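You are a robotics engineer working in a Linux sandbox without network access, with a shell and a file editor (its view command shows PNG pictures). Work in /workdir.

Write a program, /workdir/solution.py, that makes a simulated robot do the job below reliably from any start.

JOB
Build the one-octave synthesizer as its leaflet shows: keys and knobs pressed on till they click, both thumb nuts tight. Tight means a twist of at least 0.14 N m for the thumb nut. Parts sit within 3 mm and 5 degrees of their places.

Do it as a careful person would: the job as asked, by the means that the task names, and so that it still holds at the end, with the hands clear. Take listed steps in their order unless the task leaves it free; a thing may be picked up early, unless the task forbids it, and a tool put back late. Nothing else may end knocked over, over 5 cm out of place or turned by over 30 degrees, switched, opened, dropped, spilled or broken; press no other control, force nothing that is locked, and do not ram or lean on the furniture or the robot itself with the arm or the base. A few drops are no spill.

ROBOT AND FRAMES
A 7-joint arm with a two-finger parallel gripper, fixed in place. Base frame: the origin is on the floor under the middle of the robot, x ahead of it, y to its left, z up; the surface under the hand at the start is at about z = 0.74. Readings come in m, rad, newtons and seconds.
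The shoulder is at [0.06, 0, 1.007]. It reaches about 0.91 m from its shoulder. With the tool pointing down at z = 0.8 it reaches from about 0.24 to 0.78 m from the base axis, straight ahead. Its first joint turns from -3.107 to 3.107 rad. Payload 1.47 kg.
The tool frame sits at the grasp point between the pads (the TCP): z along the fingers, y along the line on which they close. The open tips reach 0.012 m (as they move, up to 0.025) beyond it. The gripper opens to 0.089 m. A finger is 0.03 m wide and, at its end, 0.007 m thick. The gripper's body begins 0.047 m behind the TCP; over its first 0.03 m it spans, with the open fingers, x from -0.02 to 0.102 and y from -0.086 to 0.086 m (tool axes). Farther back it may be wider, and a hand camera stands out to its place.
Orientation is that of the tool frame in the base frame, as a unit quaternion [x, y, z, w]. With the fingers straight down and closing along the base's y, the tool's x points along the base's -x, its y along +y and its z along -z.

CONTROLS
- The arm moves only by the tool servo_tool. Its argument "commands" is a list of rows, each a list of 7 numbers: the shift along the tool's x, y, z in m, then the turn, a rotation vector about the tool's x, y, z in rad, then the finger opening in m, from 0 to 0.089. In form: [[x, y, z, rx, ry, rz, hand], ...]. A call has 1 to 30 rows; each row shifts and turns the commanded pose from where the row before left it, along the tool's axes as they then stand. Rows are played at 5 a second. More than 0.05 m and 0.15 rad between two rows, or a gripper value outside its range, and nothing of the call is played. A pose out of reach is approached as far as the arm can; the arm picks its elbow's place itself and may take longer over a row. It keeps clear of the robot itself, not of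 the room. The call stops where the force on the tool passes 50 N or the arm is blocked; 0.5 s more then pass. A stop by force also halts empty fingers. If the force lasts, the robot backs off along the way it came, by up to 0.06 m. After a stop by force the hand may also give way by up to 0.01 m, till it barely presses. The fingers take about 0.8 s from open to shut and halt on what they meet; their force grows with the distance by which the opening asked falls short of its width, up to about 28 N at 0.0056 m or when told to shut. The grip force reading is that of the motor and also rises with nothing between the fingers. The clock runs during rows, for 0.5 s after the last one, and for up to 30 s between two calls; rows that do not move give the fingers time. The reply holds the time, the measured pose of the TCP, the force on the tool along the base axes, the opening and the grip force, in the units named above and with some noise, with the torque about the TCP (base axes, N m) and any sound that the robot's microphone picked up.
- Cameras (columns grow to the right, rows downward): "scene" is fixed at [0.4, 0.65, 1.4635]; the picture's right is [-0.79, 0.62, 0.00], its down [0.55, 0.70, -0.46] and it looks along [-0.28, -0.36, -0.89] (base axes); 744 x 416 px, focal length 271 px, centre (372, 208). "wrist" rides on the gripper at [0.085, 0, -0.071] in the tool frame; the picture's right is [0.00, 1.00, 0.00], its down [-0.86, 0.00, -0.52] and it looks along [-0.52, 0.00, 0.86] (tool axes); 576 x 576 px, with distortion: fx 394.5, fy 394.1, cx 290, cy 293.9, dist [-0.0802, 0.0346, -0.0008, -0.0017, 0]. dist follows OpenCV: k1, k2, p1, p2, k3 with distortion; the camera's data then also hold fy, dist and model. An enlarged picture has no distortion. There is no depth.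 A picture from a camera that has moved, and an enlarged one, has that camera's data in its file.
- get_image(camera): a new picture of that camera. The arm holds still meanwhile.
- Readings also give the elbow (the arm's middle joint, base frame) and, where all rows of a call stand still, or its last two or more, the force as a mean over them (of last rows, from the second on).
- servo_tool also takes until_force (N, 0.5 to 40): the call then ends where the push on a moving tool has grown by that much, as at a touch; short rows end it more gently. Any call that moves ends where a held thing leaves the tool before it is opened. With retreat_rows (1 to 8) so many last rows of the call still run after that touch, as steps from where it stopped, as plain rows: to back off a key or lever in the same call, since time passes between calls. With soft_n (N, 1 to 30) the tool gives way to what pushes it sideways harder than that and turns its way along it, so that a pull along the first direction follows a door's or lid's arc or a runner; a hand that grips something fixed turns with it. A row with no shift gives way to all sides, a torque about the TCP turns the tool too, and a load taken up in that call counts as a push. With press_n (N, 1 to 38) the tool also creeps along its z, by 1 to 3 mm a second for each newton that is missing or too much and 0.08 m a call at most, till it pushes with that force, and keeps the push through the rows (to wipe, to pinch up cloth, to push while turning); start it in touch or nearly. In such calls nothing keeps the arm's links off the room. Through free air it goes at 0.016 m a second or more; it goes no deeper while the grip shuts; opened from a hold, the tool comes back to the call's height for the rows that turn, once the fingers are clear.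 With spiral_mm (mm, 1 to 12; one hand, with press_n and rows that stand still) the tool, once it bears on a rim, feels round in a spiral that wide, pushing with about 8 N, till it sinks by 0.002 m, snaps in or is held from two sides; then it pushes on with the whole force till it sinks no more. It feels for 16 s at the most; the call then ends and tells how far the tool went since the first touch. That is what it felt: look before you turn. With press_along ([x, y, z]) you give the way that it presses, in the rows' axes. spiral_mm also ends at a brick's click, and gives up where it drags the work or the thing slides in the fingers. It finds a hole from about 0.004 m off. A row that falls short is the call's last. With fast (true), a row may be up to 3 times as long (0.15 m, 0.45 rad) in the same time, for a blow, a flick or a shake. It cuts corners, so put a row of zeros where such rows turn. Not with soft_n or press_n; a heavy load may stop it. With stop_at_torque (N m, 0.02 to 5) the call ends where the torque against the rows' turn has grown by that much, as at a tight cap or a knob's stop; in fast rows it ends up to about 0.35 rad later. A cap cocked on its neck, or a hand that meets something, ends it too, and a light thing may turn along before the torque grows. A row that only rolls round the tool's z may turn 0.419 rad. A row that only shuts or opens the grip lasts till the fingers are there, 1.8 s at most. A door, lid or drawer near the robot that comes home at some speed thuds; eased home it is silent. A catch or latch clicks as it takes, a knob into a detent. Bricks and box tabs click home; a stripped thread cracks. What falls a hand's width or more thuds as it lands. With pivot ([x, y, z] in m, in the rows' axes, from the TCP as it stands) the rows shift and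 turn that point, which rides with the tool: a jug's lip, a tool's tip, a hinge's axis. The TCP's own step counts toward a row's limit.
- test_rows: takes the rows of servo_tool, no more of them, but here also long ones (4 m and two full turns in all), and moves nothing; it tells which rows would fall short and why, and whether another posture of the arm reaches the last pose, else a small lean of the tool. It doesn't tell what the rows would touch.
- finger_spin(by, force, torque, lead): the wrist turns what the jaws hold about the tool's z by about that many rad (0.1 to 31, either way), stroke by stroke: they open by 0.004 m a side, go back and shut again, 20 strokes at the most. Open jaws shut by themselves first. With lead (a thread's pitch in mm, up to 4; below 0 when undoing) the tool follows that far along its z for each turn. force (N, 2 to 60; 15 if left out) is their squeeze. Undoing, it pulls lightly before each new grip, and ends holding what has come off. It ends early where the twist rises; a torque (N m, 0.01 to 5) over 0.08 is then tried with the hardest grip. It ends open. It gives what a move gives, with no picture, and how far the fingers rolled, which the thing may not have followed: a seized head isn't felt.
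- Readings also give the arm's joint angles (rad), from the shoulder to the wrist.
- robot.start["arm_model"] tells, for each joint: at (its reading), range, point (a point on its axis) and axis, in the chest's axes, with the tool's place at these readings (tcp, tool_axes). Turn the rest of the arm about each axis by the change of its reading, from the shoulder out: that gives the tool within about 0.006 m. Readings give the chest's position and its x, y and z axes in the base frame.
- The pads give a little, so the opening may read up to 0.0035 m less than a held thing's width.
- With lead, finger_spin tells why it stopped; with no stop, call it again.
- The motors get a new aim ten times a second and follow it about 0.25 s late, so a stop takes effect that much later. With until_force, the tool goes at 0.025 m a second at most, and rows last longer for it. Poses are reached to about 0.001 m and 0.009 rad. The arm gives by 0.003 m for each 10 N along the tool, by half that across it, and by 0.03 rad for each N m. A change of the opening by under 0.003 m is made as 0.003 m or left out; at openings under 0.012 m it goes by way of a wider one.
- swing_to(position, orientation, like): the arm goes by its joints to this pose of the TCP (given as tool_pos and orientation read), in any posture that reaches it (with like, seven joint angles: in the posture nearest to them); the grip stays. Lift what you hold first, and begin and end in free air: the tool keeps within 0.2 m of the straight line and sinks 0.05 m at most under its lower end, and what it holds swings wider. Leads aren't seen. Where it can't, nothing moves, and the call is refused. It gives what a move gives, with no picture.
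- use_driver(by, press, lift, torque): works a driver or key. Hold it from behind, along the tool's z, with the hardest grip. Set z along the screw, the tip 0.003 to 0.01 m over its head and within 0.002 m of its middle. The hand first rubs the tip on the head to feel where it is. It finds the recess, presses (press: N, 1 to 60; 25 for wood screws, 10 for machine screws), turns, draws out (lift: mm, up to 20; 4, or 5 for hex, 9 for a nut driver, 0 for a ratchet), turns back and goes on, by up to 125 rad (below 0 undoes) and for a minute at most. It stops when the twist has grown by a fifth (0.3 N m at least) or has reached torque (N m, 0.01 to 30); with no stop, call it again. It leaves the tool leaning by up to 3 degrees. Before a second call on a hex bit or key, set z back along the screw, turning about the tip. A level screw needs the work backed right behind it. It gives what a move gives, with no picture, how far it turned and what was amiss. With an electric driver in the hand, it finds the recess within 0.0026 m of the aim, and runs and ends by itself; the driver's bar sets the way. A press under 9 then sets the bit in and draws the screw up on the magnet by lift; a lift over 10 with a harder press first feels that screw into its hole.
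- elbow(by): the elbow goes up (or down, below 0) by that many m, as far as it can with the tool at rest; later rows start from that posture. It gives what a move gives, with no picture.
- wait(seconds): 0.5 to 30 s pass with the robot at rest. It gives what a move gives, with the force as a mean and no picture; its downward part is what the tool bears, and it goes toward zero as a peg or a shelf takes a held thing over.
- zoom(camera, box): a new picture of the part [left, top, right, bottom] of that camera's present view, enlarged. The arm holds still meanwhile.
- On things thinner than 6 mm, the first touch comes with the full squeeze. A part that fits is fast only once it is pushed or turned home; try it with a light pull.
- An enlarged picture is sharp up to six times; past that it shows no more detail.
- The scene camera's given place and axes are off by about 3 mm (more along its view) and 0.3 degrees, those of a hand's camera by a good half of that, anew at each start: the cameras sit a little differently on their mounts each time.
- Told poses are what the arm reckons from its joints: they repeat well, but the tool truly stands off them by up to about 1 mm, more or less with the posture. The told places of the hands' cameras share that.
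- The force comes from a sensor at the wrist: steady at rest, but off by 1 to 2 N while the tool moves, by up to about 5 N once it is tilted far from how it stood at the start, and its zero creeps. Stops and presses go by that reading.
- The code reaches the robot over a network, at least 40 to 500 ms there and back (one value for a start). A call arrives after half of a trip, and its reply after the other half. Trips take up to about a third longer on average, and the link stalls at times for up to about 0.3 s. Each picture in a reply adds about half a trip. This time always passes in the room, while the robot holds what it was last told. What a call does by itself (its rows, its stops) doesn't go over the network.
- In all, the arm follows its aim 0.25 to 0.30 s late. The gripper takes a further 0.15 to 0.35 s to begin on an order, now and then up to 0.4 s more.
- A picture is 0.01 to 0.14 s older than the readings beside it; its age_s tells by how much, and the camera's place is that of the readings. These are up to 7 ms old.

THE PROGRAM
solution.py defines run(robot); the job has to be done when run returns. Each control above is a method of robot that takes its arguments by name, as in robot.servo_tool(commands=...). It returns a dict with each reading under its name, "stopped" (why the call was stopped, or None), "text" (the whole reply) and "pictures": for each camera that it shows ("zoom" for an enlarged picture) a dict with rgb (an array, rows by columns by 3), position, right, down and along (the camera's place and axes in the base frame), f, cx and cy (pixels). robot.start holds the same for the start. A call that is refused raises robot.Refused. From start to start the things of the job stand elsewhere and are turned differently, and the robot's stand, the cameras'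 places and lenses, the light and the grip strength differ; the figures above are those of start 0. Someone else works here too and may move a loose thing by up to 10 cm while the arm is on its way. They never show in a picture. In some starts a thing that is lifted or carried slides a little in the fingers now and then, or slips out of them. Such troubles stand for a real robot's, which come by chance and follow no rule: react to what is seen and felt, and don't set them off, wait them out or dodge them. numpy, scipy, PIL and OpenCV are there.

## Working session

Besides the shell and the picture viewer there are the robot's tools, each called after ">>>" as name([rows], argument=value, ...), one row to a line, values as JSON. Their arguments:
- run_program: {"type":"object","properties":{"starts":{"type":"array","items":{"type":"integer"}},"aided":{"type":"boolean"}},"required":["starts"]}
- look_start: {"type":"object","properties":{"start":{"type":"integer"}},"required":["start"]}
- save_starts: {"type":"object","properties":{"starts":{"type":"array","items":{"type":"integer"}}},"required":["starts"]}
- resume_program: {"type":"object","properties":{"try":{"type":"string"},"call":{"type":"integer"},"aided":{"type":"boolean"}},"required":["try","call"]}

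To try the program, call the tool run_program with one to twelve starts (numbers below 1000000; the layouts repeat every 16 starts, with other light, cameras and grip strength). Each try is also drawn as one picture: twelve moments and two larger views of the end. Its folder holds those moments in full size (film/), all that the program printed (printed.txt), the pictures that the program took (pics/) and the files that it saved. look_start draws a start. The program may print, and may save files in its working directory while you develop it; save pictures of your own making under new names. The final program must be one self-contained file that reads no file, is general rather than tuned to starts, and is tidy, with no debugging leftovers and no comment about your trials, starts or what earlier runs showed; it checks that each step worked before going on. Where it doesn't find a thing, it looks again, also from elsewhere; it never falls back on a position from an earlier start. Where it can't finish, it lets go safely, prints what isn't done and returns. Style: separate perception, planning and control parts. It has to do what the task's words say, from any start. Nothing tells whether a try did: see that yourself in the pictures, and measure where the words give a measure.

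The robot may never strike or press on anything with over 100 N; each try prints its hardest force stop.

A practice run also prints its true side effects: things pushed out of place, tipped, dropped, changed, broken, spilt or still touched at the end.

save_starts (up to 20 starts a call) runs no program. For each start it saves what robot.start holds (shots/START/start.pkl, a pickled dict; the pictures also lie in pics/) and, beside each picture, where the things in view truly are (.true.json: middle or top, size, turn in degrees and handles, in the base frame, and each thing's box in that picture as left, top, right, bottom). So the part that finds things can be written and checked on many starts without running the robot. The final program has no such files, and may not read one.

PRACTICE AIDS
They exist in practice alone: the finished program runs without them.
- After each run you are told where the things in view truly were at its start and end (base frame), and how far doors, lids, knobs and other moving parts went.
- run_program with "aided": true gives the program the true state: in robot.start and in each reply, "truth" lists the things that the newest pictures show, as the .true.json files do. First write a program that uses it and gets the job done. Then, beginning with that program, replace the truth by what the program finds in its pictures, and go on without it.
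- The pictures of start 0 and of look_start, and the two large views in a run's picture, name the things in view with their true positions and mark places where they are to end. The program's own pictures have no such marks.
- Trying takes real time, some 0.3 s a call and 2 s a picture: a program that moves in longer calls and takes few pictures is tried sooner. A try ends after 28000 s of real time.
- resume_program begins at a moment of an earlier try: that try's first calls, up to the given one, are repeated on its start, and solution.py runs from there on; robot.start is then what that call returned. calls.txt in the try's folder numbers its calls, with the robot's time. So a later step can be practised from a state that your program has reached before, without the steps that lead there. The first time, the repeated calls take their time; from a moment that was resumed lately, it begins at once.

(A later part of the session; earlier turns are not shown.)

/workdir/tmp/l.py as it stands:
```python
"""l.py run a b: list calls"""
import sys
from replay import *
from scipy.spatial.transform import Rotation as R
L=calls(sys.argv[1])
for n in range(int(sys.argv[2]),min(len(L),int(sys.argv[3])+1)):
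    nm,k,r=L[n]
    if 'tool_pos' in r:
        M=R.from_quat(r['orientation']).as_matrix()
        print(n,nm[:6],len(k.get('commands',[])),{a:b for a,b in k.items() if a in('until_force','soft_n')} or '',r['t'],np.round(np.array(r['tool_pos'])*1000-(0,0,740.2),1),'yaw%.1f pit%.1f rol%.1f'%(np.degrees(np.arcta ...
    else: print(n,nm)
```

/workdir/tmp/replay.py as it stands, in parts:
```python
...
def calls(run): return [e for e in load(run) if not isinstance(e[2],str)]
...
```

View /workdir/tmp/m.png

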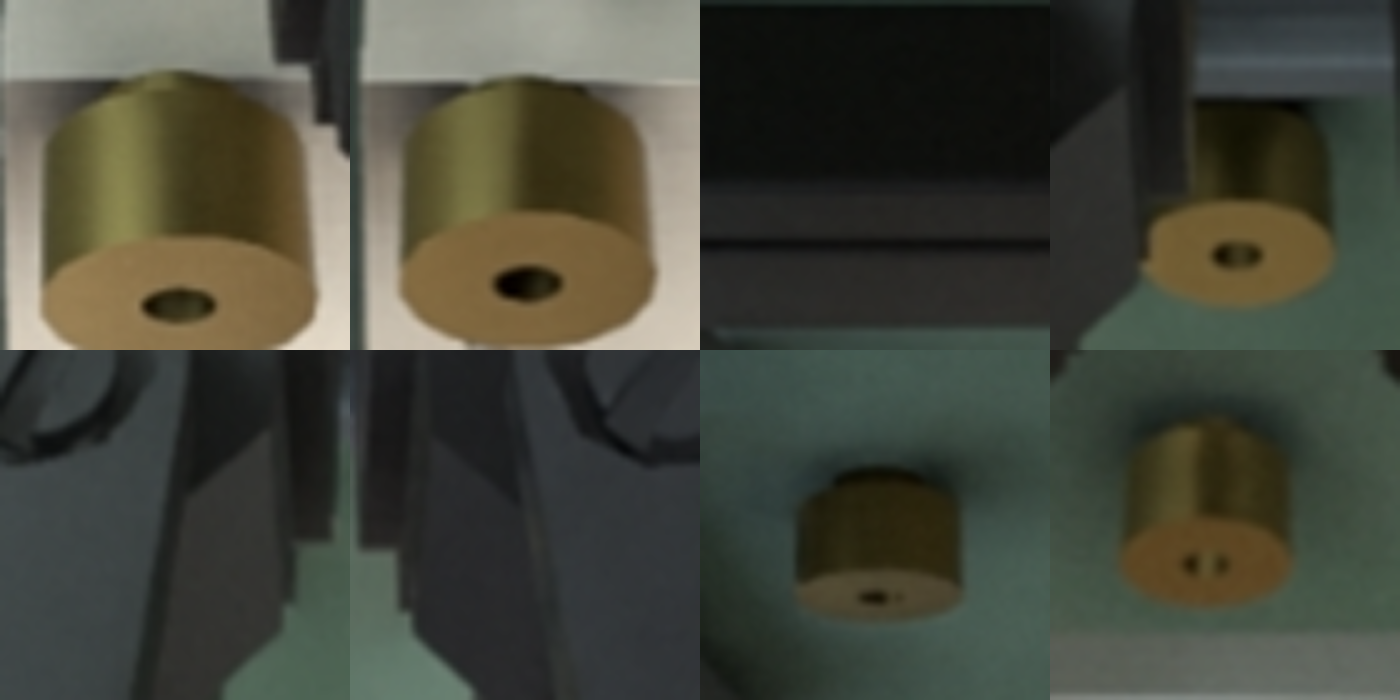

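```bash
cd /workdir && python3 tmp/l.py 017_start0 663 671 100; python3 tmp/l.py 017_start4 676 682 100; python3 - <<'E'
import sys; sys.path.insert(0,'/workdir/tmp')
from replay import *
L=calls('017_start0'); print({k:v for k,v in L[669][2].items() if k not in ('truth','chest axes','chest position')})
for run in ('017_start0','017_start4'):
  for n,e in enumerate(calls(run)):
    if 655<n<700 and e[2].get('truth'): print(n,[(t['centre'],t['yaw'],t['tilt']) for t in e[2]['truth'] if 'nut' in t['name'] and t['centre'][2]>0.77])
E
grep -n "finger_spin" -B6 -A4 runs/011_start0/solution.py runs/010_start0/solution.py | cut -c1-170 | head -50
```

```text
663 servo_ 3  1094.9 [324.6 488.1  98.6] yaw45.0 pit-0.3 rol-0.2 [-0.2, -0.3, -0.8] 0.0199   
664 servo_ 12 {'until_force': 5, 'soft_n': 1.5} 1098.2 [324.9 488.2  83.1] yaw45.0 pit-0.1 rol-0.1 [0.8, -0.1, -0.1] 0.0199 stopped in row 12: the force on the tool changed by as much as was asked; the commanded pose now lie  
665 wait 0  1100.1 [324.9 488.2  83.1] yaw45.0 pit-0.1 rol-0.1 [0.0, -0.1, -0.6] 0.0199   
666 servo_ 2 {'until_force': 5, 'soft_n': 1.5} 1101.3 [325.  488.2  83.1] yaw45.0 pit-0.1 rol-0.1 [0.0, -0.2, -0.6] 0.0199   
667 wait 0  1102.7 [325.  488.2  83.1] yaw45.0 pit-0.1 rol-0.1 [-0.1, -0.2, -0.7] 0.0199   
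668 get_image
669 finger 0  1134.3 [326.8 484.6  85.8] yaw54.0 pit0.4 rol-0.0 [0.1, -0.1, 1.0] 0.0 the grip shut on nothing  
670 finger 0  1155.3 [327.  486.5  86.8] yaw53.7 pit0.2 rol-0.1 [-0.1, -0.5, -0.2] 0.0 the grip shut on nothing  
671 finger 0  1157.7 [327.  486.5  86.8] yaw53.7 pit0.2 rol-0.1 [0.0, -0.4, -0.2] 0.0 the jaws are shut, and hold nothing  
676 servo_ 3  943.1 [524.3 -33.6  98.2] yaw-0.1 pit-0.1 rol0.0 [0.1, 0.5, 0.4] 0.0208   
677 servo_ 12 {'until_force': 5, 'soft_n': 1.5} 946.2 [524.9 -33.2  82.9] yaw-0.1 pit-0.1 rol0.0 [0.3, 0.5, 3.7] 0.0208   
678 wait 0  947.3 [524.9 -33.2  82.9] yaw-0.1 pit-0.2 rol0.0 [0.2, 0.4, 3.5] 0.0208   
679 get_image
680 finger 0  979.6 [518.6 -38.8  86.1] yaw-21.0 pit0.7 rol-0.2 [0.2, 0.3, 0.6] 0.0 the grip shut on nothing  
681 finger 0  981.8 [518.6 -38.8  86. ] yaw-21.0 pit0.7 rol-0.2 [0.3, 0.2, 0.5] 0.0 the jaws are shut, and hold nothing  
682 finger 0  983.9 [518.6 -38.8  86. ] yaw-21.0 pit0.7 rol-0.2 [0.2, 0.2, 0.7] 0.0 the jaws are shut, and hold nothing  
{'stopped': 'the grip shut on nothing', 't': 1134.3, 'tool_pos': [0.3268, 0.4846, 0.826], 'orientation': [0.891, 0.454, 0.003, -0.002], 'ft_force': [0.1, -0.1, 1.0], 'mean force': [0.07, -0.16, 0.84], 'moment': [0.06, -0.02, 0.04], 'width': 0.0, 'grip_force': 23.0, 'joint angles': [0.951, 0.443, 0.127, 1.883, -0.073, 0.813, 0.173], 'elbow': [0.1552, 0.145, 1.2489], 'fingers rolled': 6.109, 'strokes': 3, 'pictures': {}}
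656 [([0.206, 0.293, 0.799], -47.0, 1)]
657 [([0.324, 0.489, 0.831], -62.0, 1)]
658 [([0.323, 0.489, 0.831], -62.0, 1)]
659 [([0.323, 0.489, 0.831], -62.0, 1)]
660 [([0.325, 0.489, 0.817], -62.0, 0)]
661 [([0.325, 0.489, 0.817], -62.0, 0)]
662 [([0.325, 0.489, 0.817], -62.0, 0)]
663 [([0.324, 0.488, 0.817], -62.0, 1)]
664 [([0.325, 0.488, 0.801], -62.0, 1)]
665 [([0.325, 0.488, 0.801], -62.0, 1)]
666 [([0.325, 0.488, 0.801], -62.0, 1)]
667 [([0.325, 0.488, 0.801], -62.0, 1)]
668 [([0.325, 0.488, 0.801], -62.0, 1)]
669 [([0.33, 0.491, 0.794], -169.0, 0)]
670 [([0.342, 0.49, 0.794], 142.0, 0)]
671 [([0.342, 0.49, 0.794], 142.0, 0)]
672 [([0.342, 0.49, 0.794], 142.0, 0)]
673 [([0.342, 0.49, 0.794], 142.0, 0)]
674 [([0.342, 0.49, 0.794], 142.0, 0)]
675 [([0.342, 0.49, 0.794], 142.0, 0)]
676 [([0.342, 0.49, 0.794], 142.0, 0)]
677 [([0.342, 0.49, 0.794], 142.0, 0)]
678 [([0.342, 0.49, 0.794], 142.0, 0)]
679 [([0.342, 0.49, 0.794], 142.0, 0)]
680 [([0.342, 0.49, 0.794], 142.0, 0)]
681 [([0.342, 0.49, 0.794], 142.0, 0)]
682 [([0.342, 0.49, 0.794], 142.0, 0)]
683 [([0.342, 0.49, 0.794], 142.0, 0), ([0.182, 0.539, 0.783], -133.0, 0)]
684 [([0.342, 0.49, 0.794], 142.0, 0), ([0.182, 0.538, 0.783], -133.0, 0)]
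685 [([0.342, 0.49, 0.794], 142.0, 0), ([0.182, 0.538, 0.783], -133.0, 0)]
686 [([0.342, 0.49, 0.794], 142.0, 0), ([0.182, 0.538, 0.8], -133.0, 0)]
687 [([0.342, 0.49, 0.794], 142.0, 0), ([0.171, 0.488, 0.799], -133.0, 0)]
688 [([0.342, 0.49, 0.794], 142.0, 0), ([0.299, 0.441, 0.832], -178.0, 0)]
689 [([0.342, 0.49, 0.794], 142.0, 0), ([0.325, 0.489, 0.832], -178.0, 0)]
690 [([0.342, 0.49, 0.794], 142.0, 0), ([0.325, 0.488, 0.832], -178.0, 0)]
691 [([0.342, 0.49, 0.794], 142.0, 0), ([0.325, 0.488, 0.832], -178.0, 0)]
692 [([0.342, 0.49, 0.794], 142.0, 0), ([0.325, 0.489, 0.818], -178.0, 1)]
693 [([0.342, 0.49, 0.794], 142.0, 0), ([0.325, 0.489, 0.818], -178.0, 1)]
694 [([0.342, 0.49, 0.794], 142.0, 0), ([0.325, 0.489, 0.818], -178.0, 1)]
695 [([0.342, 0.49, 0.794], 142.0, 0), ([0.325, 0.489, 0.818], -178.0, 1)]
696 [([0.342, 0.49, 0.794], 142.0, 0), ([0.324, 0.489, 0.806], -178.0, 1)]
697 [([0.342, 0.49, 0.794], 142.0, 0), ([0.325, 0.489, 0.806], -178.0, 1)]
698 [([0.342, 0.49, 0.795], 142.0, 1), ([0.325, 0.489, 0.806], -178.0, 1)]
699 [([0.342, 0.49, 0.795], 142.0, 1), ([0.325, 0.489, 0.806], -178.0, 1)]
656 []
657 []
658 []
659 []
660 []
661 []
662 []
663 []
664 []
665 []
666 [([0.34, -0.217, 0.782], 142.0, 0)]
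667 [([0.34, -0.217, 0.783], 142.0, 0)]
668 [([0.34, -0.217, 0.783], 142.0, 0)]
669 [([0.34, -0.217, 0.823], 142.0, 0)]
670 [([0.524, -0.032, 0.83], 172.0, 0)]
671 [([0.524, -0.033, 0.831], 172.0, 0)]
672 [([0.524, -0.033, 0.831], 172.0, 0)]
673 [([0.525, -0.034, 0.817], 172.0, 0)]
674 [([0.525, -0.034, 0.817], 172.0, 0)]
675 [([0.525, -0.034, 0.817], 172.0, 0)]
676 [([0.525, -0.034, 0.817], 172.0, 0)]
677 [([0.525, -0.034, 0.801], 172.0, 0)]
678 [([0.525, -0.034, 0.801], 172.0, 0)]
679 [([0.525, -0.034, 0.801], 172.0, 0)]
680 [([0.529, -0.042, 0.794], -140.0, 0)]
681 [([0.529, -0.042, 0.794], -140.0, 0)]
682 [([0.529, -0.042, 0.794], -140.0, 0)]
683 [([0.529, -0.042, 0.794], -140.0, 0)]
684 [([0.529, -0.042, 0.794], -140.0, 0)]
685 [([0.529, -0.042, 0.794], -140.0, 0)]
686 [([0.529, -0.042, 0.794], -140.0, 0)]
687 [([0.529, -0.042, 0.794], -140.0, 0)]
688 [([0.529, -0.042, 0.794], -140.0, 0)]
689 [([0.529, -0.042, 0.794], -140.0, 0)]
690 [([0.529, -0.042, 0.794], -140.0, 0)]
691 [([0.529, -0.042, 0.794], -140.0, 0)]
692 [([0.529, -0.042, 0.794], -140.0, 0)]
693 [([0.529, -0.042, 0.794], -140.0, 0)]
694 [([0.529, -0.042, 0.794], -140.0, 0), ([0.312, -0.317, 0.783], 130.0, 0)]
695 [([0.529, -0.042, 0.794], -140.0, 0), ([0.312, -0.317, 0.783], 130.0, 0)]
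696 [([0.529, -0.042, 0.794], -140.0, 0), ([0.312, -0.317, 0.783], 130.0, 0)]
697 [([0.529, -0.042, 0.794], -140.0, 0), ([0.312, -0.317, 0.823], 130.0, 0)]
698 [([0.529, -0.042, 0.794], -140.0, 0), ([0.524, -0.035, 0.83], -170.0, 0)]
699 [([0.529, -0.042, 0.794], -140.0, 0), ([0.524, -0.035, 0.83], -170.0, 0)]
runs/010_start0/solution.py-101-        a.go(tcp+0.09*Z,R,0.04); exact(tcp+0.04*Z,R); a.shot('pre')
runs/010_start0/solution.py-102-        a.go(tcp,step=0.01,until_force=5); a.grip(0); a.go(tcp+0.08*Z); a.shot('held')
runs/010_start0/solution.py-103-        t=case(-106.5,27,59+4)+TIP*Z
runs/010_start0/solution.py-104-        a.go(t+0.03*Z,R); exact(t+0.01*Z,R); a.shot('hover')
runs/010_start0/solution.py-105-        print('NUT'); a.go(t+0.002*Z); a.go(t-0.014*Z,step=0.001,until_force=3); a.shot('on')
runs/010_start0/solution.py-106-        for i in range(5):
runs/010_start0/solution.py:107:            a.r=robot.finger_spin(by=31,force=15,torque=0.2,lead=0.8); a.rep('spin'); print(a.r['text']); a.shot('spun')
runs/010_start0/solution.py-108-            if 'no stop' not in a.r['text'] and i>2: break
runs/010_start0/solution.py-109-        a.p,a.R=pose(a.r); a.w=a.r['width']
runs/010_start0/solution.py-110-        a.go(a.p+0.05*Z); a.shot('after')
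runs/010_start0/solution.py-111-        c=np.array([0.40828,0.51607,Z0]); R=down(D(-45)); tcp=c+Z*(0.004+TIP)
```

```bash
cd /workdir; ls; wc -l src/*.py
```

```text
build.py
pics
runs
shots
solution.py
src
start0
tmp
  198 src/a_geometry.py
  143 src/b_kit.py
  195 src/c_view.py
  236 src/d_find.py
  308 src/e_plan.py
  128 src/f_control.py
  312 src/g_job.py
   80 src/z_dev.py
 1600 total
```

```bash
cd /workdir; cat src/a_geometry.py src/b_kit.py
```

```text
"""Builds the one-octave synthesizer from the parts that lie on the table.

The file has five parts: geometry, the kit, perception, planning and control; the job itself comes last.
Poses are 4 x 4 matrices in the base frame. Lengths are in metres, except in the drawings of shapes (mm).
"""
from dataclasses import dataclass, replace
from functools import cache, cached_property
from itertools import product

import cv2
import numpy as np
from scipy import ndimage
from scipy.optimize import least_squares
from scipy.spatial.transform import Rotation

# ======================================================================================================
# Geometry
# ======================================================================================================

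MM = 0.001
DEG = np.pi / 180
TABLE_Z = 0.7402
UP = np.array([0.0, 0.0, 1.0])


def shift(x=0.0, y=0.0, z=0.0):
    pose = np.eye(4)
    pose[:3, 3] = x, y, z
    return pose


def turn(x=0.0, y=0.0, z=0.0):
    """The pose that turns by the rotation vector (x, y, z)."""
    pose = np.eye(4)
    pose[:3, :3] = cv2.Rodrigues(np.array([x, y, z], float))[0]
    return pose


def nudge(twist):
    return shift(*twist[:3]) @ turn(*twist[3:])


def inverse(pose):
    result = np.eye(4)
    result[:3, :3] = pose[:3, :3].T
    result[:3, 3] = -pose[:3, 3] @ pose[:3, :3]
    return result


def trued(pose):
    """The pose without the rounding errors that pile up in a rotation matrix."""
    return shift(*pose[:3, 3]) @ turn(*Rotation.from_matrix(pose[:3, :3]).as_rotvec())


def transform(pose, points):
    return np.asarray(points) @ pose[:3, :3].T + pose[:3, 3]


def difference(start, end):
    """The shift and the rotation vector that lead from one pose to another, in the axes of the first."""
    step = inverse(start) @ end
    return np.r_[step[:3, 3], Rotation.from_matrix(step[:3, :3]).as_rotvec()]


def gap(start, end):
    """The distance and the angle between two poses."""
    twist = difference(start, end)
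    return np.linalg.norm(twist[:3]), np.linalg.norm(twist[3:])


def heading(vector):
    return np.arctan2(vector[1], vector[0])


def wrap(angle):
    return (angle + np.pi) % (2 * np.pi) - np.pi


def unit(vectors):
    return vectors / (np.linalg.norm(vectors, axis=-1, keepdims=True) + 1e-12)


def hand_down(yaw, pitch=0.0, roll=0.0):
    """The tool pointing down with its camera side along `yaw`; a pitch above zero raises the camera."""
    return turn(z=yaw) @ turn(x=np.pi + roll) @ turn(y=pitch)


class Solid:
    """A convex body between a lower and an upper outline, both counter-clockwise seen from above."""

    def __init__(self, lower, upper, z0, z1, rounded=False):
        n = len(lower)
        low, high = np.c_[lower, np.full(n, z0)] * MM, np.c_[upper, np.full(n, z1)] * MM
        sides = unit(np.cross(np.roll(low, -1, 0) - low, high - low))
        self.drawing = lower, upper, z0, z1, rounded
        self.corners = np.vstack([low, high])
        self.normals = np.vstack([sides, -UP, UP])
        self.offsets = np.r_[(sides * low).sum(1), -z0 * MM, z1 * MM]
        self.edges = []
        for i in range(n):
            j = (i + 1) % n
            self.edges += [(low[i], low[j], sides[i], -UP, False), (high[i], high[j], sides[i], UP, False),
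                           (low[j], high[j], sides[i], sides[j], rounded)]

    def moved(self, x, y, z):
        lower, upper, z0, z1, rounded = self.drawing
        return Solid(lower + (x, y), upper + (x, y), z0 + z, z1 + z, rounded)

    def distance(self, points):
        """How far the points are outside the farthest face; negative inside."""
        return (points @ self.normals.T - self.offsets).max(-1)

    def hides(self, points, eye):
        """Tells for each point whether its line of sight passes through the solid."""
        outside = points @ self.normals.T - self.offsets + 0.1 * MM
        rate = (eye - points) @ self.normals.T
        crossing = -outside / np.where(np.abs(rate) < 1e-12, 1e-12, rate)
        enter = np.where(rate < 0, crossing, 0).max(1)
        leave = np.where(rate >= 0, crossing, 1).min(1)
        return np.maximum(enter, 0) < leave


def rectangle(x0, x1, y0, y1):
    return np.array([[x0, y0], [x1, y0], [x1, y1], [x0, y1]], float)


def box(x0, x1, y0, y1, z0, z1):
    return Solid(rectangle(x0, x1, y0, y1), rectangle(x0, x1, y0, y1), z0, z1)


def cylinder(x, y, radius, z0, z1, top_radius=None):
    angles = np.linspace(0, 2 * np.pi, 24 if radius > 3 else 12, endpoint=False)
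    circle = np.c_[np.cos(angles), np.sin(angles)]
    return Solid([x, y] + radius * circle, [x, y] + (top_radius or radius) * circle, z0, z1, rounded=True)


class Shape:
    """Solids, and circles drawn on them, with points along all edges that a camera can see."""

    def __init__(self, solids, circles=(), spacing=2.0):
        self.solids, self.circles = solids, circles
        self.corners = np.vstack([solid.corners for solid in solids])
        self.low, self.high = self.corners.min(0), self.corners.max(0)
        self.centre = (self.low + self.high) / 2
        samples = []
        for solid in solids:
            own = np.vstack([self._sample(*edge, spacing * MM) for edge in solid.edges])
            for other in solids:
                if other is not solid:
                    own = own[other.distance(own[:, :3]) > 0.01 * MM]
            samples.append(own)
        for x, y, z, radius in circles:
            for start, end, _, normal, _ in cylinder(x, y, radius, z - 1, z).edges[1::3]:
                samples.append(self._sample(start, end, normal, normal, False, spacing * MM))
        samples = np.vstack(samples)
        self.points, self.tangents, self.face_a, self.face_b = np.split(samples[:, :12], 4, axis=1)
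        self.rounded = samples[:, 12] > 0

    @staticmethod
    def _sample(start, end, face_a, face_b, rounded, spacing):
        count = max(1, round(np.linalg.norm(end - start) / spacing))
        points = start + np.outer((np.arange(count) + 0.5) / count, end - start)
        return np.c_[points, np.tile(np.r_[unit(end - start), face_a, face_b, rounded], (count, 1))]


@dataclass(eq=False)
class Thing:
    """A shape at a place."""
    kind: str
    shape: Shape
    pose: np.ndarray

    @property
    def centre(self):
        return transform(self.pose, self.shape.centre)

    @property
    def corners(self):
        return transform(self.pose, self.shape.corners)

    @property
    def points(self):
        return transform(self.pose, self.shape.points)

    @property
    def upright(self):
        return self.pose[2, 2] > 0.97

    def at(self, pose):
        return replace(self, pose=pose)

    def distance(self, points, far=0.1):
        """How near the nearest of the points comes, up to `far`."""
        local = transform(inverse(self.pose), points)
        local = local[((local > self.shape.low - far) & (local < self.shape.high + far)).all(1)]
        return min(solid.distance(local).min(initial=far) for solid in self.shape.solids) if len(local) else far


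# ======================================================================================================
# The kit. In the case's frame x runs to the right along the keyboard and y to the back, with the origin
# on the table under the middle of the rear row of pins. A part's origin is the middle of its underside.
# ======================================================================================================

KEY_PITCH = 23.5
BLACK_X = [(i - 3) * KEY_PITCH for i in (0, 1, 3, 4, 5)]
WHITE_X = [(i - 3.5) * KEY_PITCH for i in range(8)]
WHITE_ORDER = ["CF key", "DGA key", "EB key", "CF key", "DGA key", "DGA key", "EB key", "END key"]
KNOB_X = {"red knob": -60, "yellow knob": -20, "green knob": 20, "blue knob": 60}
STUD_X = [-106.5, 106.5]
ROUND = ["thumb nut", *KNOB_X]


def white_key(tail_left, tail_right):
    return Shape([box(-11.25, 11.25, -57.25, -15.7, 0, 18), box(tail_left, tail_right, -15.7, 57.25, 0, 18)])


def black_key():
    cap = Solid(rectangle(-6, 6, -35.75, 13.3), rectangle(-5.2, 5.2, -31.75, 13.3), 18, 28)
    return Shape([box(-6, 6, -35.75, 35.75, 0, 18), cap])


def knob():
    return Shape([cylinder(0, 0, 9.4, 0, 16), cylinder(0, 0, 9.4, 16, 18, top_radius=7.4)])


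def panel():
    rings = [(x, 9, 12, radius) for x in KNOB_X.values() for radius in (4, 10.5, 13)]
    return Shape([box(-117.5, 117.5, -28, 28, 0, 12)], rings + [(x, 6, 12, 3.1) for x in STUD_X], spacing=3)


def empty_case():
    walls = [box(-117.5, -95.5, -109.5, 50.5, 0, 35), box(95.5, 117.5, -109.5, 50.5, 0, 35),
             box(-95.4, 95.4, 14, 50.5, 0, 35), box(-95.4, 95.4, -109.5, -104.5, 0, 22),
             box(-95.4, 95.4, -104.5, 14, 0, 16)]
    pins = [cylinder(x, y, 2, 16, 25) for xs, ys in ((WHITE_X, (0, -83)), (BLACK_X, (0, -48)))
            for x in xs for y in ys]
    posts = [cylinder(x, 30, 3, 35, 58) for x in KNOB_X.values()] + [cylinder(x, 27, 2.5, 35, 57) for x in STUD_X]
    return Shape(walls + pins + posts, spacing=3)


SHAPES = {"case": empty_case(), "panel": panel(), "black key": black_key(), "CF key": white_key(-11.25, 4.75),
          "DGA key": white_key(-4.75, 4.75), "EB key": white_key(-4.75, 11.25),
          "END key": Shape([box(-11.25, 11.25, -57.25, 57.25, 0, 18)]),
          "thumb nut": Shape([cylinder(0, 0, 10.3, 0, 15)], [(0, 0, 15, 2.7)]),
          **{kind: knob() for kind in KNOB_X}}
# The room that the leaflet takes up; it leans back from the line y = 0.
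LEAFLET = Shape([Solid(rectangle(-222, 222, -14, 200), rectangle(-222, 222, 142, 200), 0, 270)], spacing=12)


@dataclass(frozen=True)
class Fitting:
    """How a kind of part is held and put on. Heights are those of its underside above the table, in mm."""
    pinch: tuple  # where the finger tips hold it, in its own frame
    yaws: tuple  # the directions of the camera side in that frame, in degrees
    hover: float  # just clear of everything under it
    engaged: float  # it only gets this low with its holes on their pins
    release: float
    press_y: float = 0  # where it is pressed, from its middle
    forces: tuple = ()  # the pushes to try until it clicks


ANY_WAY = tuple(range(90, 450, 30))
FITTINGS = {"black key": Fitting((0, 0, 15), (90,), 36, 24.5, 20, -8, (12, 18, 26)),
            "panel": Fitting((0, 0, 6), (0, 180), 65, 50, 40.5),
            "thumb nut": Fitting((0, 0, 4), ANY_WAY, 64, 55, 48),
            **dict.fromkeys(WHITE_ORDER, Fitting((0, -33, 12.5), (90,), 48, 24.5, 22, -33, (14, 20, 28))),
            **dict.fromkeys(KNOB_X, Fitting((0, 0, 4), ANY_WAY, 65, 54, 49.5, 0, (24, 30, 36)))}


@dataclass(frozen=True)
class Step:
    name: str
    kind: str
    place: tuple  # in the case's frame, mm

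    def pose(self, case, height=None):
        """The part's pose in its place, or at a height straight above it."""
        x, y, z = self.place
        return case.pose @ shift(x * MM, y * MM, (z if height is None else height) * MM)


STEPS = [*(Step(f"black key {i + 1}", "black key", (x, -24, 16)) for i, x in enumerate(BLACK_X)),
         *(Step(f"white key {i + 1} ({note})", kind, (x, -45.5, 16))
           for i, (note, kind, x) in enumerate(zip("CDEFGABC", WHITE_ORDER, WHITE_X))),
         Step("panel", "panel", (0, 21, 35)),
         *(Step(f"{side} thumb nut", "thumb nut", (x, 27, 47)) for side, x in zip(("left", "right"), STUD_X)),
         *(Step(kind, kind, (x, 30, 48)) for kind, x in KNOB_X.items())]


@cache
def assembly(count):
    """The case with the parts of the first steps on it."""
    solids, circles = list(SHAPES["case"].solids), []
    for step in STEPS[:count]:
        solids += [solid.moved(*step.place) for solid in SHAPES[step.kind].solids]
        circles += [np.add(circle, (*step.place, 0)) for circle in SHAPES[step.kind].circles]
    return Shape(solids, circles, spacing=3)


def rests(kind):
    """A thing of this kind in each of the ways in which it can lie."""
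    rotations = [np.eye(4)]
    if kind == "black key":
        rotations += [turn(y=90 * DEG), turn(y=-90 * DEG)]
    return [Thing(kind, SHAPES[kind], rotation) for rotation in rotations]


def lying(thing, x, y, yaw=0.0):
    """The thing turned by `yaw` and set on the table with its centre over (x, y)."""
    thing = thing.at(turn(z=yaw) @ thing.pose)
    centre = thing.centre
    return thing.at(shift(x - centre[0], y - centre[1], TABLE_Z - thing.corners[:, 2].min()) @ thing.pose)


def tip_length(opening):
    """How far the finger tips reach beyond the TCP."""
    return np.interp(opening / MM, [0, 12, 22, 35, 56, 72, 89], [24.3, 25.2, 25.3, 24.6, 21.9, 17.9, 12.5]) * MM


@cache
def hand_shape(opening):
    """The hand in the tool's frame, for an opening in whole millimetres."""
    tip, inner = tip_length(opening * MM) / MM, opening / 2
    elbow = 53 + 0.375 * opening
    solids = [box(-22, 32, -52, 52, -75, -47), box(-22, 32, -52, 52, -150, -75), cylinder(0, 0, 46, -260, -130),
              box(-55, -22, -19, 19, -118, -76), box(32, 100, -15, 15, -105, -62), box(100, 112, -15, 15, -105, -72)]
    for side in (-1, 1):
        def outline(half_width, near, far):
            return rectangle(-half_width, half_width, *sorted([side * near, side * far]))

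        solids += [Solid(outline(15, inner, inner + 7), outline(15, inner, inner + 7), tip - 13, tip),
                   Solid(outline(14, inner, inner + 18), outline(14, inner, inner + 13.5), tip - 36, tip - 13),
                   Solid(outline(16, 15, elbow), outline(15, inner + 1, inner + 19), -45, tip - 36),
                   Solid(outline(16, 15, elbow), outline(16, 15, elbow), -68, -45)]
    return Shape(solids, spacing=5)


def hand(pose, opening):
    return Thing("hand", hand_shape(round(opening / MM)), pose)
```

```bash
cd /workdir; cat src/c_view.py src/f_control.py
```

```text
# ======================================================================================================
# Perception
# ======================================================================================================

class View:
    """A picture with its camera. `mount` corrects the camera's told place, in the camera's own axes."""

    def __init__(self, picture, mount, hand=None):
        self.rgb = picture["rgb"]
        self.hand = hand
        self.size = np.array(self.rgb.shape[1::-1])
        axes = np.array([picture["right"], picture["down"], picture["along"]]).T
        self.told = shift(*picture["position"])
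        self.told[:3, :3] = Rotation.from_matrix(axes).as_matrix()
        self.pose = self.told @ mount
        self.focal = np.array([picture["f"], picture.get("fy", picture["f"])])
        self.middle = np.array([picture["cx"], picture["cy"]])
        self.distortion = np.array(picture.get("dist", np.zeros(5)), float)

    @property
    def eye(self):
        return self.pose[:3, 3]

    def project(self, points):
        local = (np.asarray(points) - self.eye) @ self.pose[:3, :3]
        depth = np.maximum(local[..., 2], 0.005)
        x, y = local[..., 0] / depth, local[..., 1] / depth
        k1, k2, p1, p2, _ = self.distortion
        square = np.minimum(x * x + y * y, 2.0)
        gain = 1 + k1 * square + k2 * square ** 2
        return np.stack([x * gain + 2 * p1 * x * y + p2 * (square + 2 * x * x),
                         y * gain + 2 * p2 * x * y + p1 * (square + 2 * y * y)], -1) * self.focal + self.middle

    def shows(self, points, border=2):
        pixels = self.project(points)
        return ((pixels > border) & (pixels < self.size - 1 - border)).all(-1)

    def locate(self, pixels, z):
        """The points at height z that these pixels show."""
        matrix = np.array([[self.focal[0], 0, self.middle[0]], [0, self.focal[1], self.middle[1]], [0, 0, 1]])
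        flat = cv2.undistortPoints(np.array(pixels, float).reshape(-1, 1, 2), matrix, self.distortion)[:, 0]
        rays = np.c_[flat, np.ones(len(flat))] @ self.pose[:3, :3].T
        return self.eye + rays * (z - self.eye[2]) / np.minimum(rays[:, 2:], -1e-3)

    def silhouette(self, things):
        mask = np.zeros(self.rgb.shape[:2], np.uint8)
        for thing in things:
            for solid in thing.shape.solids:
                corners = transform(thing.pose, solid.corners)
                if ((corners - self.eye) @ self.pose[:3, 2] > 0.01).all():
                    cv2.fillConvexPoly(mask, cv2.convexHull(np.int32(self.project(corners) * 16)), 1, shift=4)
        return mask > 0

    @cached_property
    def smooth(self):
        return cv2.GaussianBlur(self.rgb.astype(np.float32), (0, 0), 0.8)

    @cached_property
    def tint(self):
        """How much greener and how much warmer than the table each pixel is, whatever the light on it."""
        red, green, blue = cv2.GaussianBlur(np.log(np.float32(self.rgb) + 4), (0, 0), 1.0).transpose(2, 0, 1)
        tint = np.dstack([2 * green - red - blue, red - blue])
        pixels = np.indices(self.size // 8).reshape(2, -1).T * 8
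        samples = tint[tuple(pixels.T[::-1])]
        near = np.linalg.norm(self.locate(pixels, TABLE_Z)[:, :2], axis=1) < 0.8
        greenish = near & (np.abs(samples - (0.35, -0.15)) < (0.2, 0.3)).all(1)
        return tint - (np.median(samples[greenish], axis=0) if greenish.mean() > 0.03 else (0.32, -0.14))

    @cached_property
    def bare(self):
        """The pixels that have the colour of the table."""
        return np.linalg.norm(self.tint / (0.13, 0.33), axis=2) < 1

    @cached_property
    def clear(self):
        """The pixels that the hand leaves free."""
        return ~grow(self.silhouette([self.hand] if self.hand else []), 5)


def grow(mask, pixels):
    kernel = cv2.getStructuringElement(cv2.MORPH_ELLIPSE, (2 * pixels + 1, 2 * pixels + 1))
    return cv2.dilate(np.uint8(mask), kernel) > 0


def shrink(mask, pixels):
    return ~grow(~mask, pixels)


class Edges:
    """The edges of a thing that a view should show, each with the picture's contrast across it."""

    def __init__(self, view, thing, others, span):
        shape = thing.shape
        sight = unit(transform(inverse(thing.pose), view.eye) - shape.points)
        facing_a, facing_b = (sight * shape.face_a).sum(1), (sight * shape.face_b).sum(1)
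        outline = facing_a * facing_b < 0
        index = np.nonzero(outline | ((facing_a > 0) & ~shape.rounded))[0]
        points = transform(thing.pose, shape.points[index])
        pixels = view.project(points)
        seen = view.shows(points, 4)
        seen[seen] = view.clear[tuple(np.int32(pixels[seen]).T[::-1])]
        for blocker in (thing, *others):
            into = inverse(blocker.pose)
            for solid in blocker.shape.solids:
                seen[seen] = ~solid.hides(transform(into, points[seen]), transform(into, view.eye))
        index = index[seen]
        self.own, self.points, self.pixels = shape.points[index], points[seen], pixels[seen]
        self.outline = outline[index] | ((shape.face_a * shape.face_b).sum(1)[index] > 0.999)
        along = unit(view.project(transform(thing.pose, self.own + 0.1 * MM * shape.tangents[index])) - self.pixels)
        self.across = along[:, ::-1] * (-1, 1)
        self.rate = np.stack([((view.project(self.points + 0.1 * MM * axis) - self.pixels) * self.across).sum(1)
                              for axis in np.eye(3)], 1) / (0.1 * MM)
        self.offsets = np.arange(-span, span + 0.25, 0.5)
        self.contrast = self._contrast(view, along) if len(index) else np.zeros((0, len(self.offsets)))

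    def _contrast(self, view, along):
        steps = np.r_[self.offsets[0] - 0.5, self.offsets, self.offsets[-1] + 0.5]
        line = self.pixels[:, None] + steps[:, None] * self.across[:, None]
        colours = np.mean([cv2.remap(view.smooth, np.float32(line + side * along[:, None]), None, cv2.INTER_LINEAR,
                                     borderMode=cv2.BORDER_REPLICATE) for side in (-1.5, 0, 1.5)], axis=0)
        return np.linalg.norm(colours[:, 2:] - colours[:, :-2], axis=2)

    def sensitivity(self, frame):
        """By how many pixels each edge moves for a shift along, or a turn about, each axis of the frame."""
        axes = frame[:3, :3]
        return np.c_[self.rate @ axes, np.cross(self.points - frame[:3, 3], self.rate) @ axes]

    def ridges(self):
        """The strength, 0 to 1, of the contrast wherever it peaks."""
        peaks = self.contrast >= ndimage.maximum_filter1d(self.contrast, 5, axis=1)
        peaks[:, [0, -1]] = False
        return peaks * self.contrast ** 2 / (self.contrast ** 2 + 5.0 ** 2)

    def nearest(self, tolerance):
        """The offset and the strength of the best contrast peak near each edge."""
        ridges = self.ridges()
        merit = ridges * np.sqrt(self.contrast) * np.exp(-0.5 * (self.offsets / tolerance) ** 2)
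        rows, best = np.arange(len(merit)), np.clip(merit.argmax(1), 1, len(self.offsets) - 2)
        left, top, right = (self.contrast[rows, best + i] for i in (-1, 0, 1))
        between = np.clip(0.5 * (left - right) / np.minimum(left - 2 * top + right, -1e-6), -1, 1)
        offset = self.offsets[best] + 0.5 * between
        return offset, ridges[rows, best] / (1 + (offset / tolerance) ** 2) ** 2


@dataclass
class Fit:
    thing: Thing
    support: float  # the share of its edges that the picture confirms


def best_twist(view, thing, frame, reach, others):
    """Searches the whole reach, along the three freest axes, for the twist that puts most edges on contrast."""
    leverage = Edges(view, thing, others, 1).sensitivity(frame)
    if len(leverage) < 6:
        return np.zeros(6)
    extent = np.percentile(np.abs(leverage), 90, axis=0) * reach
    edges = Edges(view, thing, others, int(min(np.linalg.norm(extent) + 4, 120)))
    counts = np.where(extent >= np.sort(extent)[-3], np.clip(np.ceil(extent / 1.5), 0, 14), 0).astype(int)
    grid = np.stack(np.meshgrid(*[np.arange(-n, n + 1) / max(n, 1) for n in counts]), -1).reshape(-1, 6)
    blur = max(1.2, 0.6 * (extent / np.maximum(counts, 1))[counts > 0].max(initial=0))
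    some = slice(None, None, 1 + len(leverage) // 200)
    merit = np.minimum(1, 5 * blur * ndimage.gaussian_filter1d(edges.ridges()[some], 2 * blur, axis=1))
    merit *= np.where(edges.outline[some], 1, 0.5)[:, None]
    columns = np.float32(grid * reach) @ np.float32(2 * leverage[some].T) + len(edges.offsets) / 2
    columns = np.clip(np.int32(columns), 0, len(edges.offsets) - 1)
    score = merit[np.arange(len(merit)), columns].mean(1) - 0.02 * (grid ** 2).sum(1)
    return grid[score.argmax()] * reach


def fit(view, thing, frame, reach, others=()):
    """Moves the thing onto its edges in the picture, by about `reach` at most along and about the frame's axes."""
    reach = np.asarray(reach, float)
    twist = best_twist(view, thing, frame, reach, others)

    def moved():
        return thing.at(trued(frame @ nudge(twist) @ inverse(frame) @ thing.pose))

    for tolerance in (3.0, 2.0, 1.2, 1.2):
        edges = Edges(view, moved(), others, 6)
        if edges.outline.sum() < 6:
            return Fit(thing, 0.0)
        offset, weight = edges.nearest(tolerance)
        rates = edges.sensitivity(shift(*frame[:3, :3] @ twist[:3]) @ frame) * reach
        trust = weight * min(1, 100 / len(weight))
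        share = np.divide(twist, reach, out=np.zeros(6), where=reach > 0)
        twist = twist + reach * np.linalg.solve(rates.T @ (rates * trust[:, None]) + 4 * np.eye(6),
                                                rates.T @ (trust * offset) - 4 * share)
    return Fit(moved(), float(np.mean(weight > 0.2)))


def fit_on_table(view, thing, distance, angle, others=()):
    angle = 0 if thing.kind in ROUND and thing.upright else angle
    return fit(view, thing, shift(*thing.centre), [distance, distance, 0, 0, 0, angle], others)


# ======================================================================================================
# Control
# ======================================================================================================

class Setback(Exception):
    """Something didn't go as planned; the step is tried again after a look at `place`."""

    def __init__(self, reason, place=None):
        super().__init__(reason)
        self.place = place


class Arm:
    """Moves the tool and the fingers, and keeps track of the commanded pose and of what is held."""

    def __init__(self, robot):
        self.robot, self.reading = robot, robot.start
        self.aim, self.opening = self.pose, min(robot.start["width"], 0.089)
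        self.camera = inverse(self.pose) @ View(robot.start["pictures"]["wrist"], np.eye(4)).told
        self.looks = 0
        self.mount = np.eye(4)
        self.held = None  # a Thing, with its pose in the tool's frame
        self.clicks = 0

    @property
    def pose(self):
        pose = shift(*self.reading["tool_pos"])
        pose[:3, :3] = Rotation.from_quat(self.reading["orientation"]).as_matrix()
        return pose

    @property
    def joints(self):
        return np.array(self.reading["joint angles"])

    @property
    def width(self):
        return self.reading["width"]

    def _note(self, reading):
        """Takes in a reply; tells whether the call ran to its end."""
        self.reading = reading
        self.clicks += any(sound in str(reading.get("heard")) for sound in ("snap", "click"))
        distance, angle = gap(self.aim, self.pose)
        if reading["stopped"] or distance > 0.002:
            self.aim = shift(*self.pose[:3, 3] - self.aim[:3, 3]) @ self.aim
        if angle > 0.02:
            self.aim = self.pose
        return not reading["stopped"]

    def _check_hold(self):
        if self.held and self.reading["stopped"]:
            self._note(self.robot.wait(seconds=1.0))
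        if self.held and self.width < 0.005:
            kind, self.held = self.held.kind, None
            raise Setback(f"the {kind} slipped out of the fingers", self.pose[:3, 3])

    def _rows(self, start, end, step):
        twist = difference(start, end)
        count = int(max(1, np.ceil(np.linalg.norm(twist[:3]) / step), np.ceil(np.linalg.norm(twist[3:]) / 0.14)))
        twist /= count
        return [[*twist[:3] @ turn(*twist[3:] * i)[:3, :3], *twist[3:], self.opening] for i in range(count)]

    def move(self, *poses, step=0.04, guard=None, soft=None):
        """Goes straight through the poses; with a guard, only until the push grows by that many newtons."""
        rows = [row for start, end in zip((self.aim, *poses), poses) for row in self._rows(start, end, step)]
        rows.append([0] * 6 + [self.opening])
        options = {name: value for name, value in (("until_force", guard), ("soft_n", soft)) if value}
        arrived = True
        for first in range(0, len(rows), 30):
            if arrived:
                for row in rows[first:first + 30]:
                    self.aim = self.aim @ nudge(row[:6])
                arrived = self._note(self.robot.servo_tool(commands=np.array(rows[first:first + 30]).tolist(), **options))
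        self._check_hold()
        return arrived

    def rise(self, height):
        return self.move(shift(z=height) @ self.aim)

    def settle(self, pose):
        """Goes to a pose exactly. The arm ignores very small steps, so the last one is made large enough."""
        for _ in range(3):
            if not self.move(shift(z=0.004) @ pose @ turn(z=0.025), pose):
                return False
            if gap(pose, self.pose)[0] < 0.0009:
                break
            self.aim = shift(*self.pose[:3, 3] - self.aim[:3, 3]) @ self.aim
        return True

    def swing(self, pose, joints):
        quaternion = Rotation.from_matrix(pose[:3, :3]).as_quat()
        try:
            reading = self.robot.swing_to(position=pose[:3, 3].tolist(), orientation=quaternion.tolist(),
                                          like=joints.tolist())
        except self.robot.Refused:
            return False
        self.aim = pose
        arrived = self._note(reading)
        self._check_hold()
        return arrived

    def grip(self, opening):
        if opening != self.opening:
            self.opening = opening
            self._note(self.robot.servo_tool(commands=[[0, 0, 0, 0, 0, 0, float(opening)]]))

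    def release(self, slack):
        self.held = None
        self.grip(min(self.width + slack, 0.089))

    def spin(self, torque, pitch):
        """Screws down what is between the fingers; tells whether the twist rose to the torque."""
        self.held = None
        reading = self.robot.finger_spin(by=31, force=15, torque=torque, lead=pitch)
        self._note(reading)
        self.aim, self.opening = self.pose, self.width
        return "torque asked for" in (reading["stopped"] or "")

    def look(self):
        """A picture from the wrist; its `hand` stands where the tool stood when it was taken."""
        self._note(self.robot.wait(seconds=0.5))
        view = View(self.robot.get_image(camera="wrist")["pictures"]["wrist"], self.mount)
        self.looks += 1  # the camera's told place on the tool is averaged over all pictures
        self.camera = self.camera @ nudge(difference(self.camera, inverse(self.pose) @ view.told) / self.looks)
        view.hand = hand(view.told @ inverse(self.camera), max(self.width, 0.0))
        return view
```

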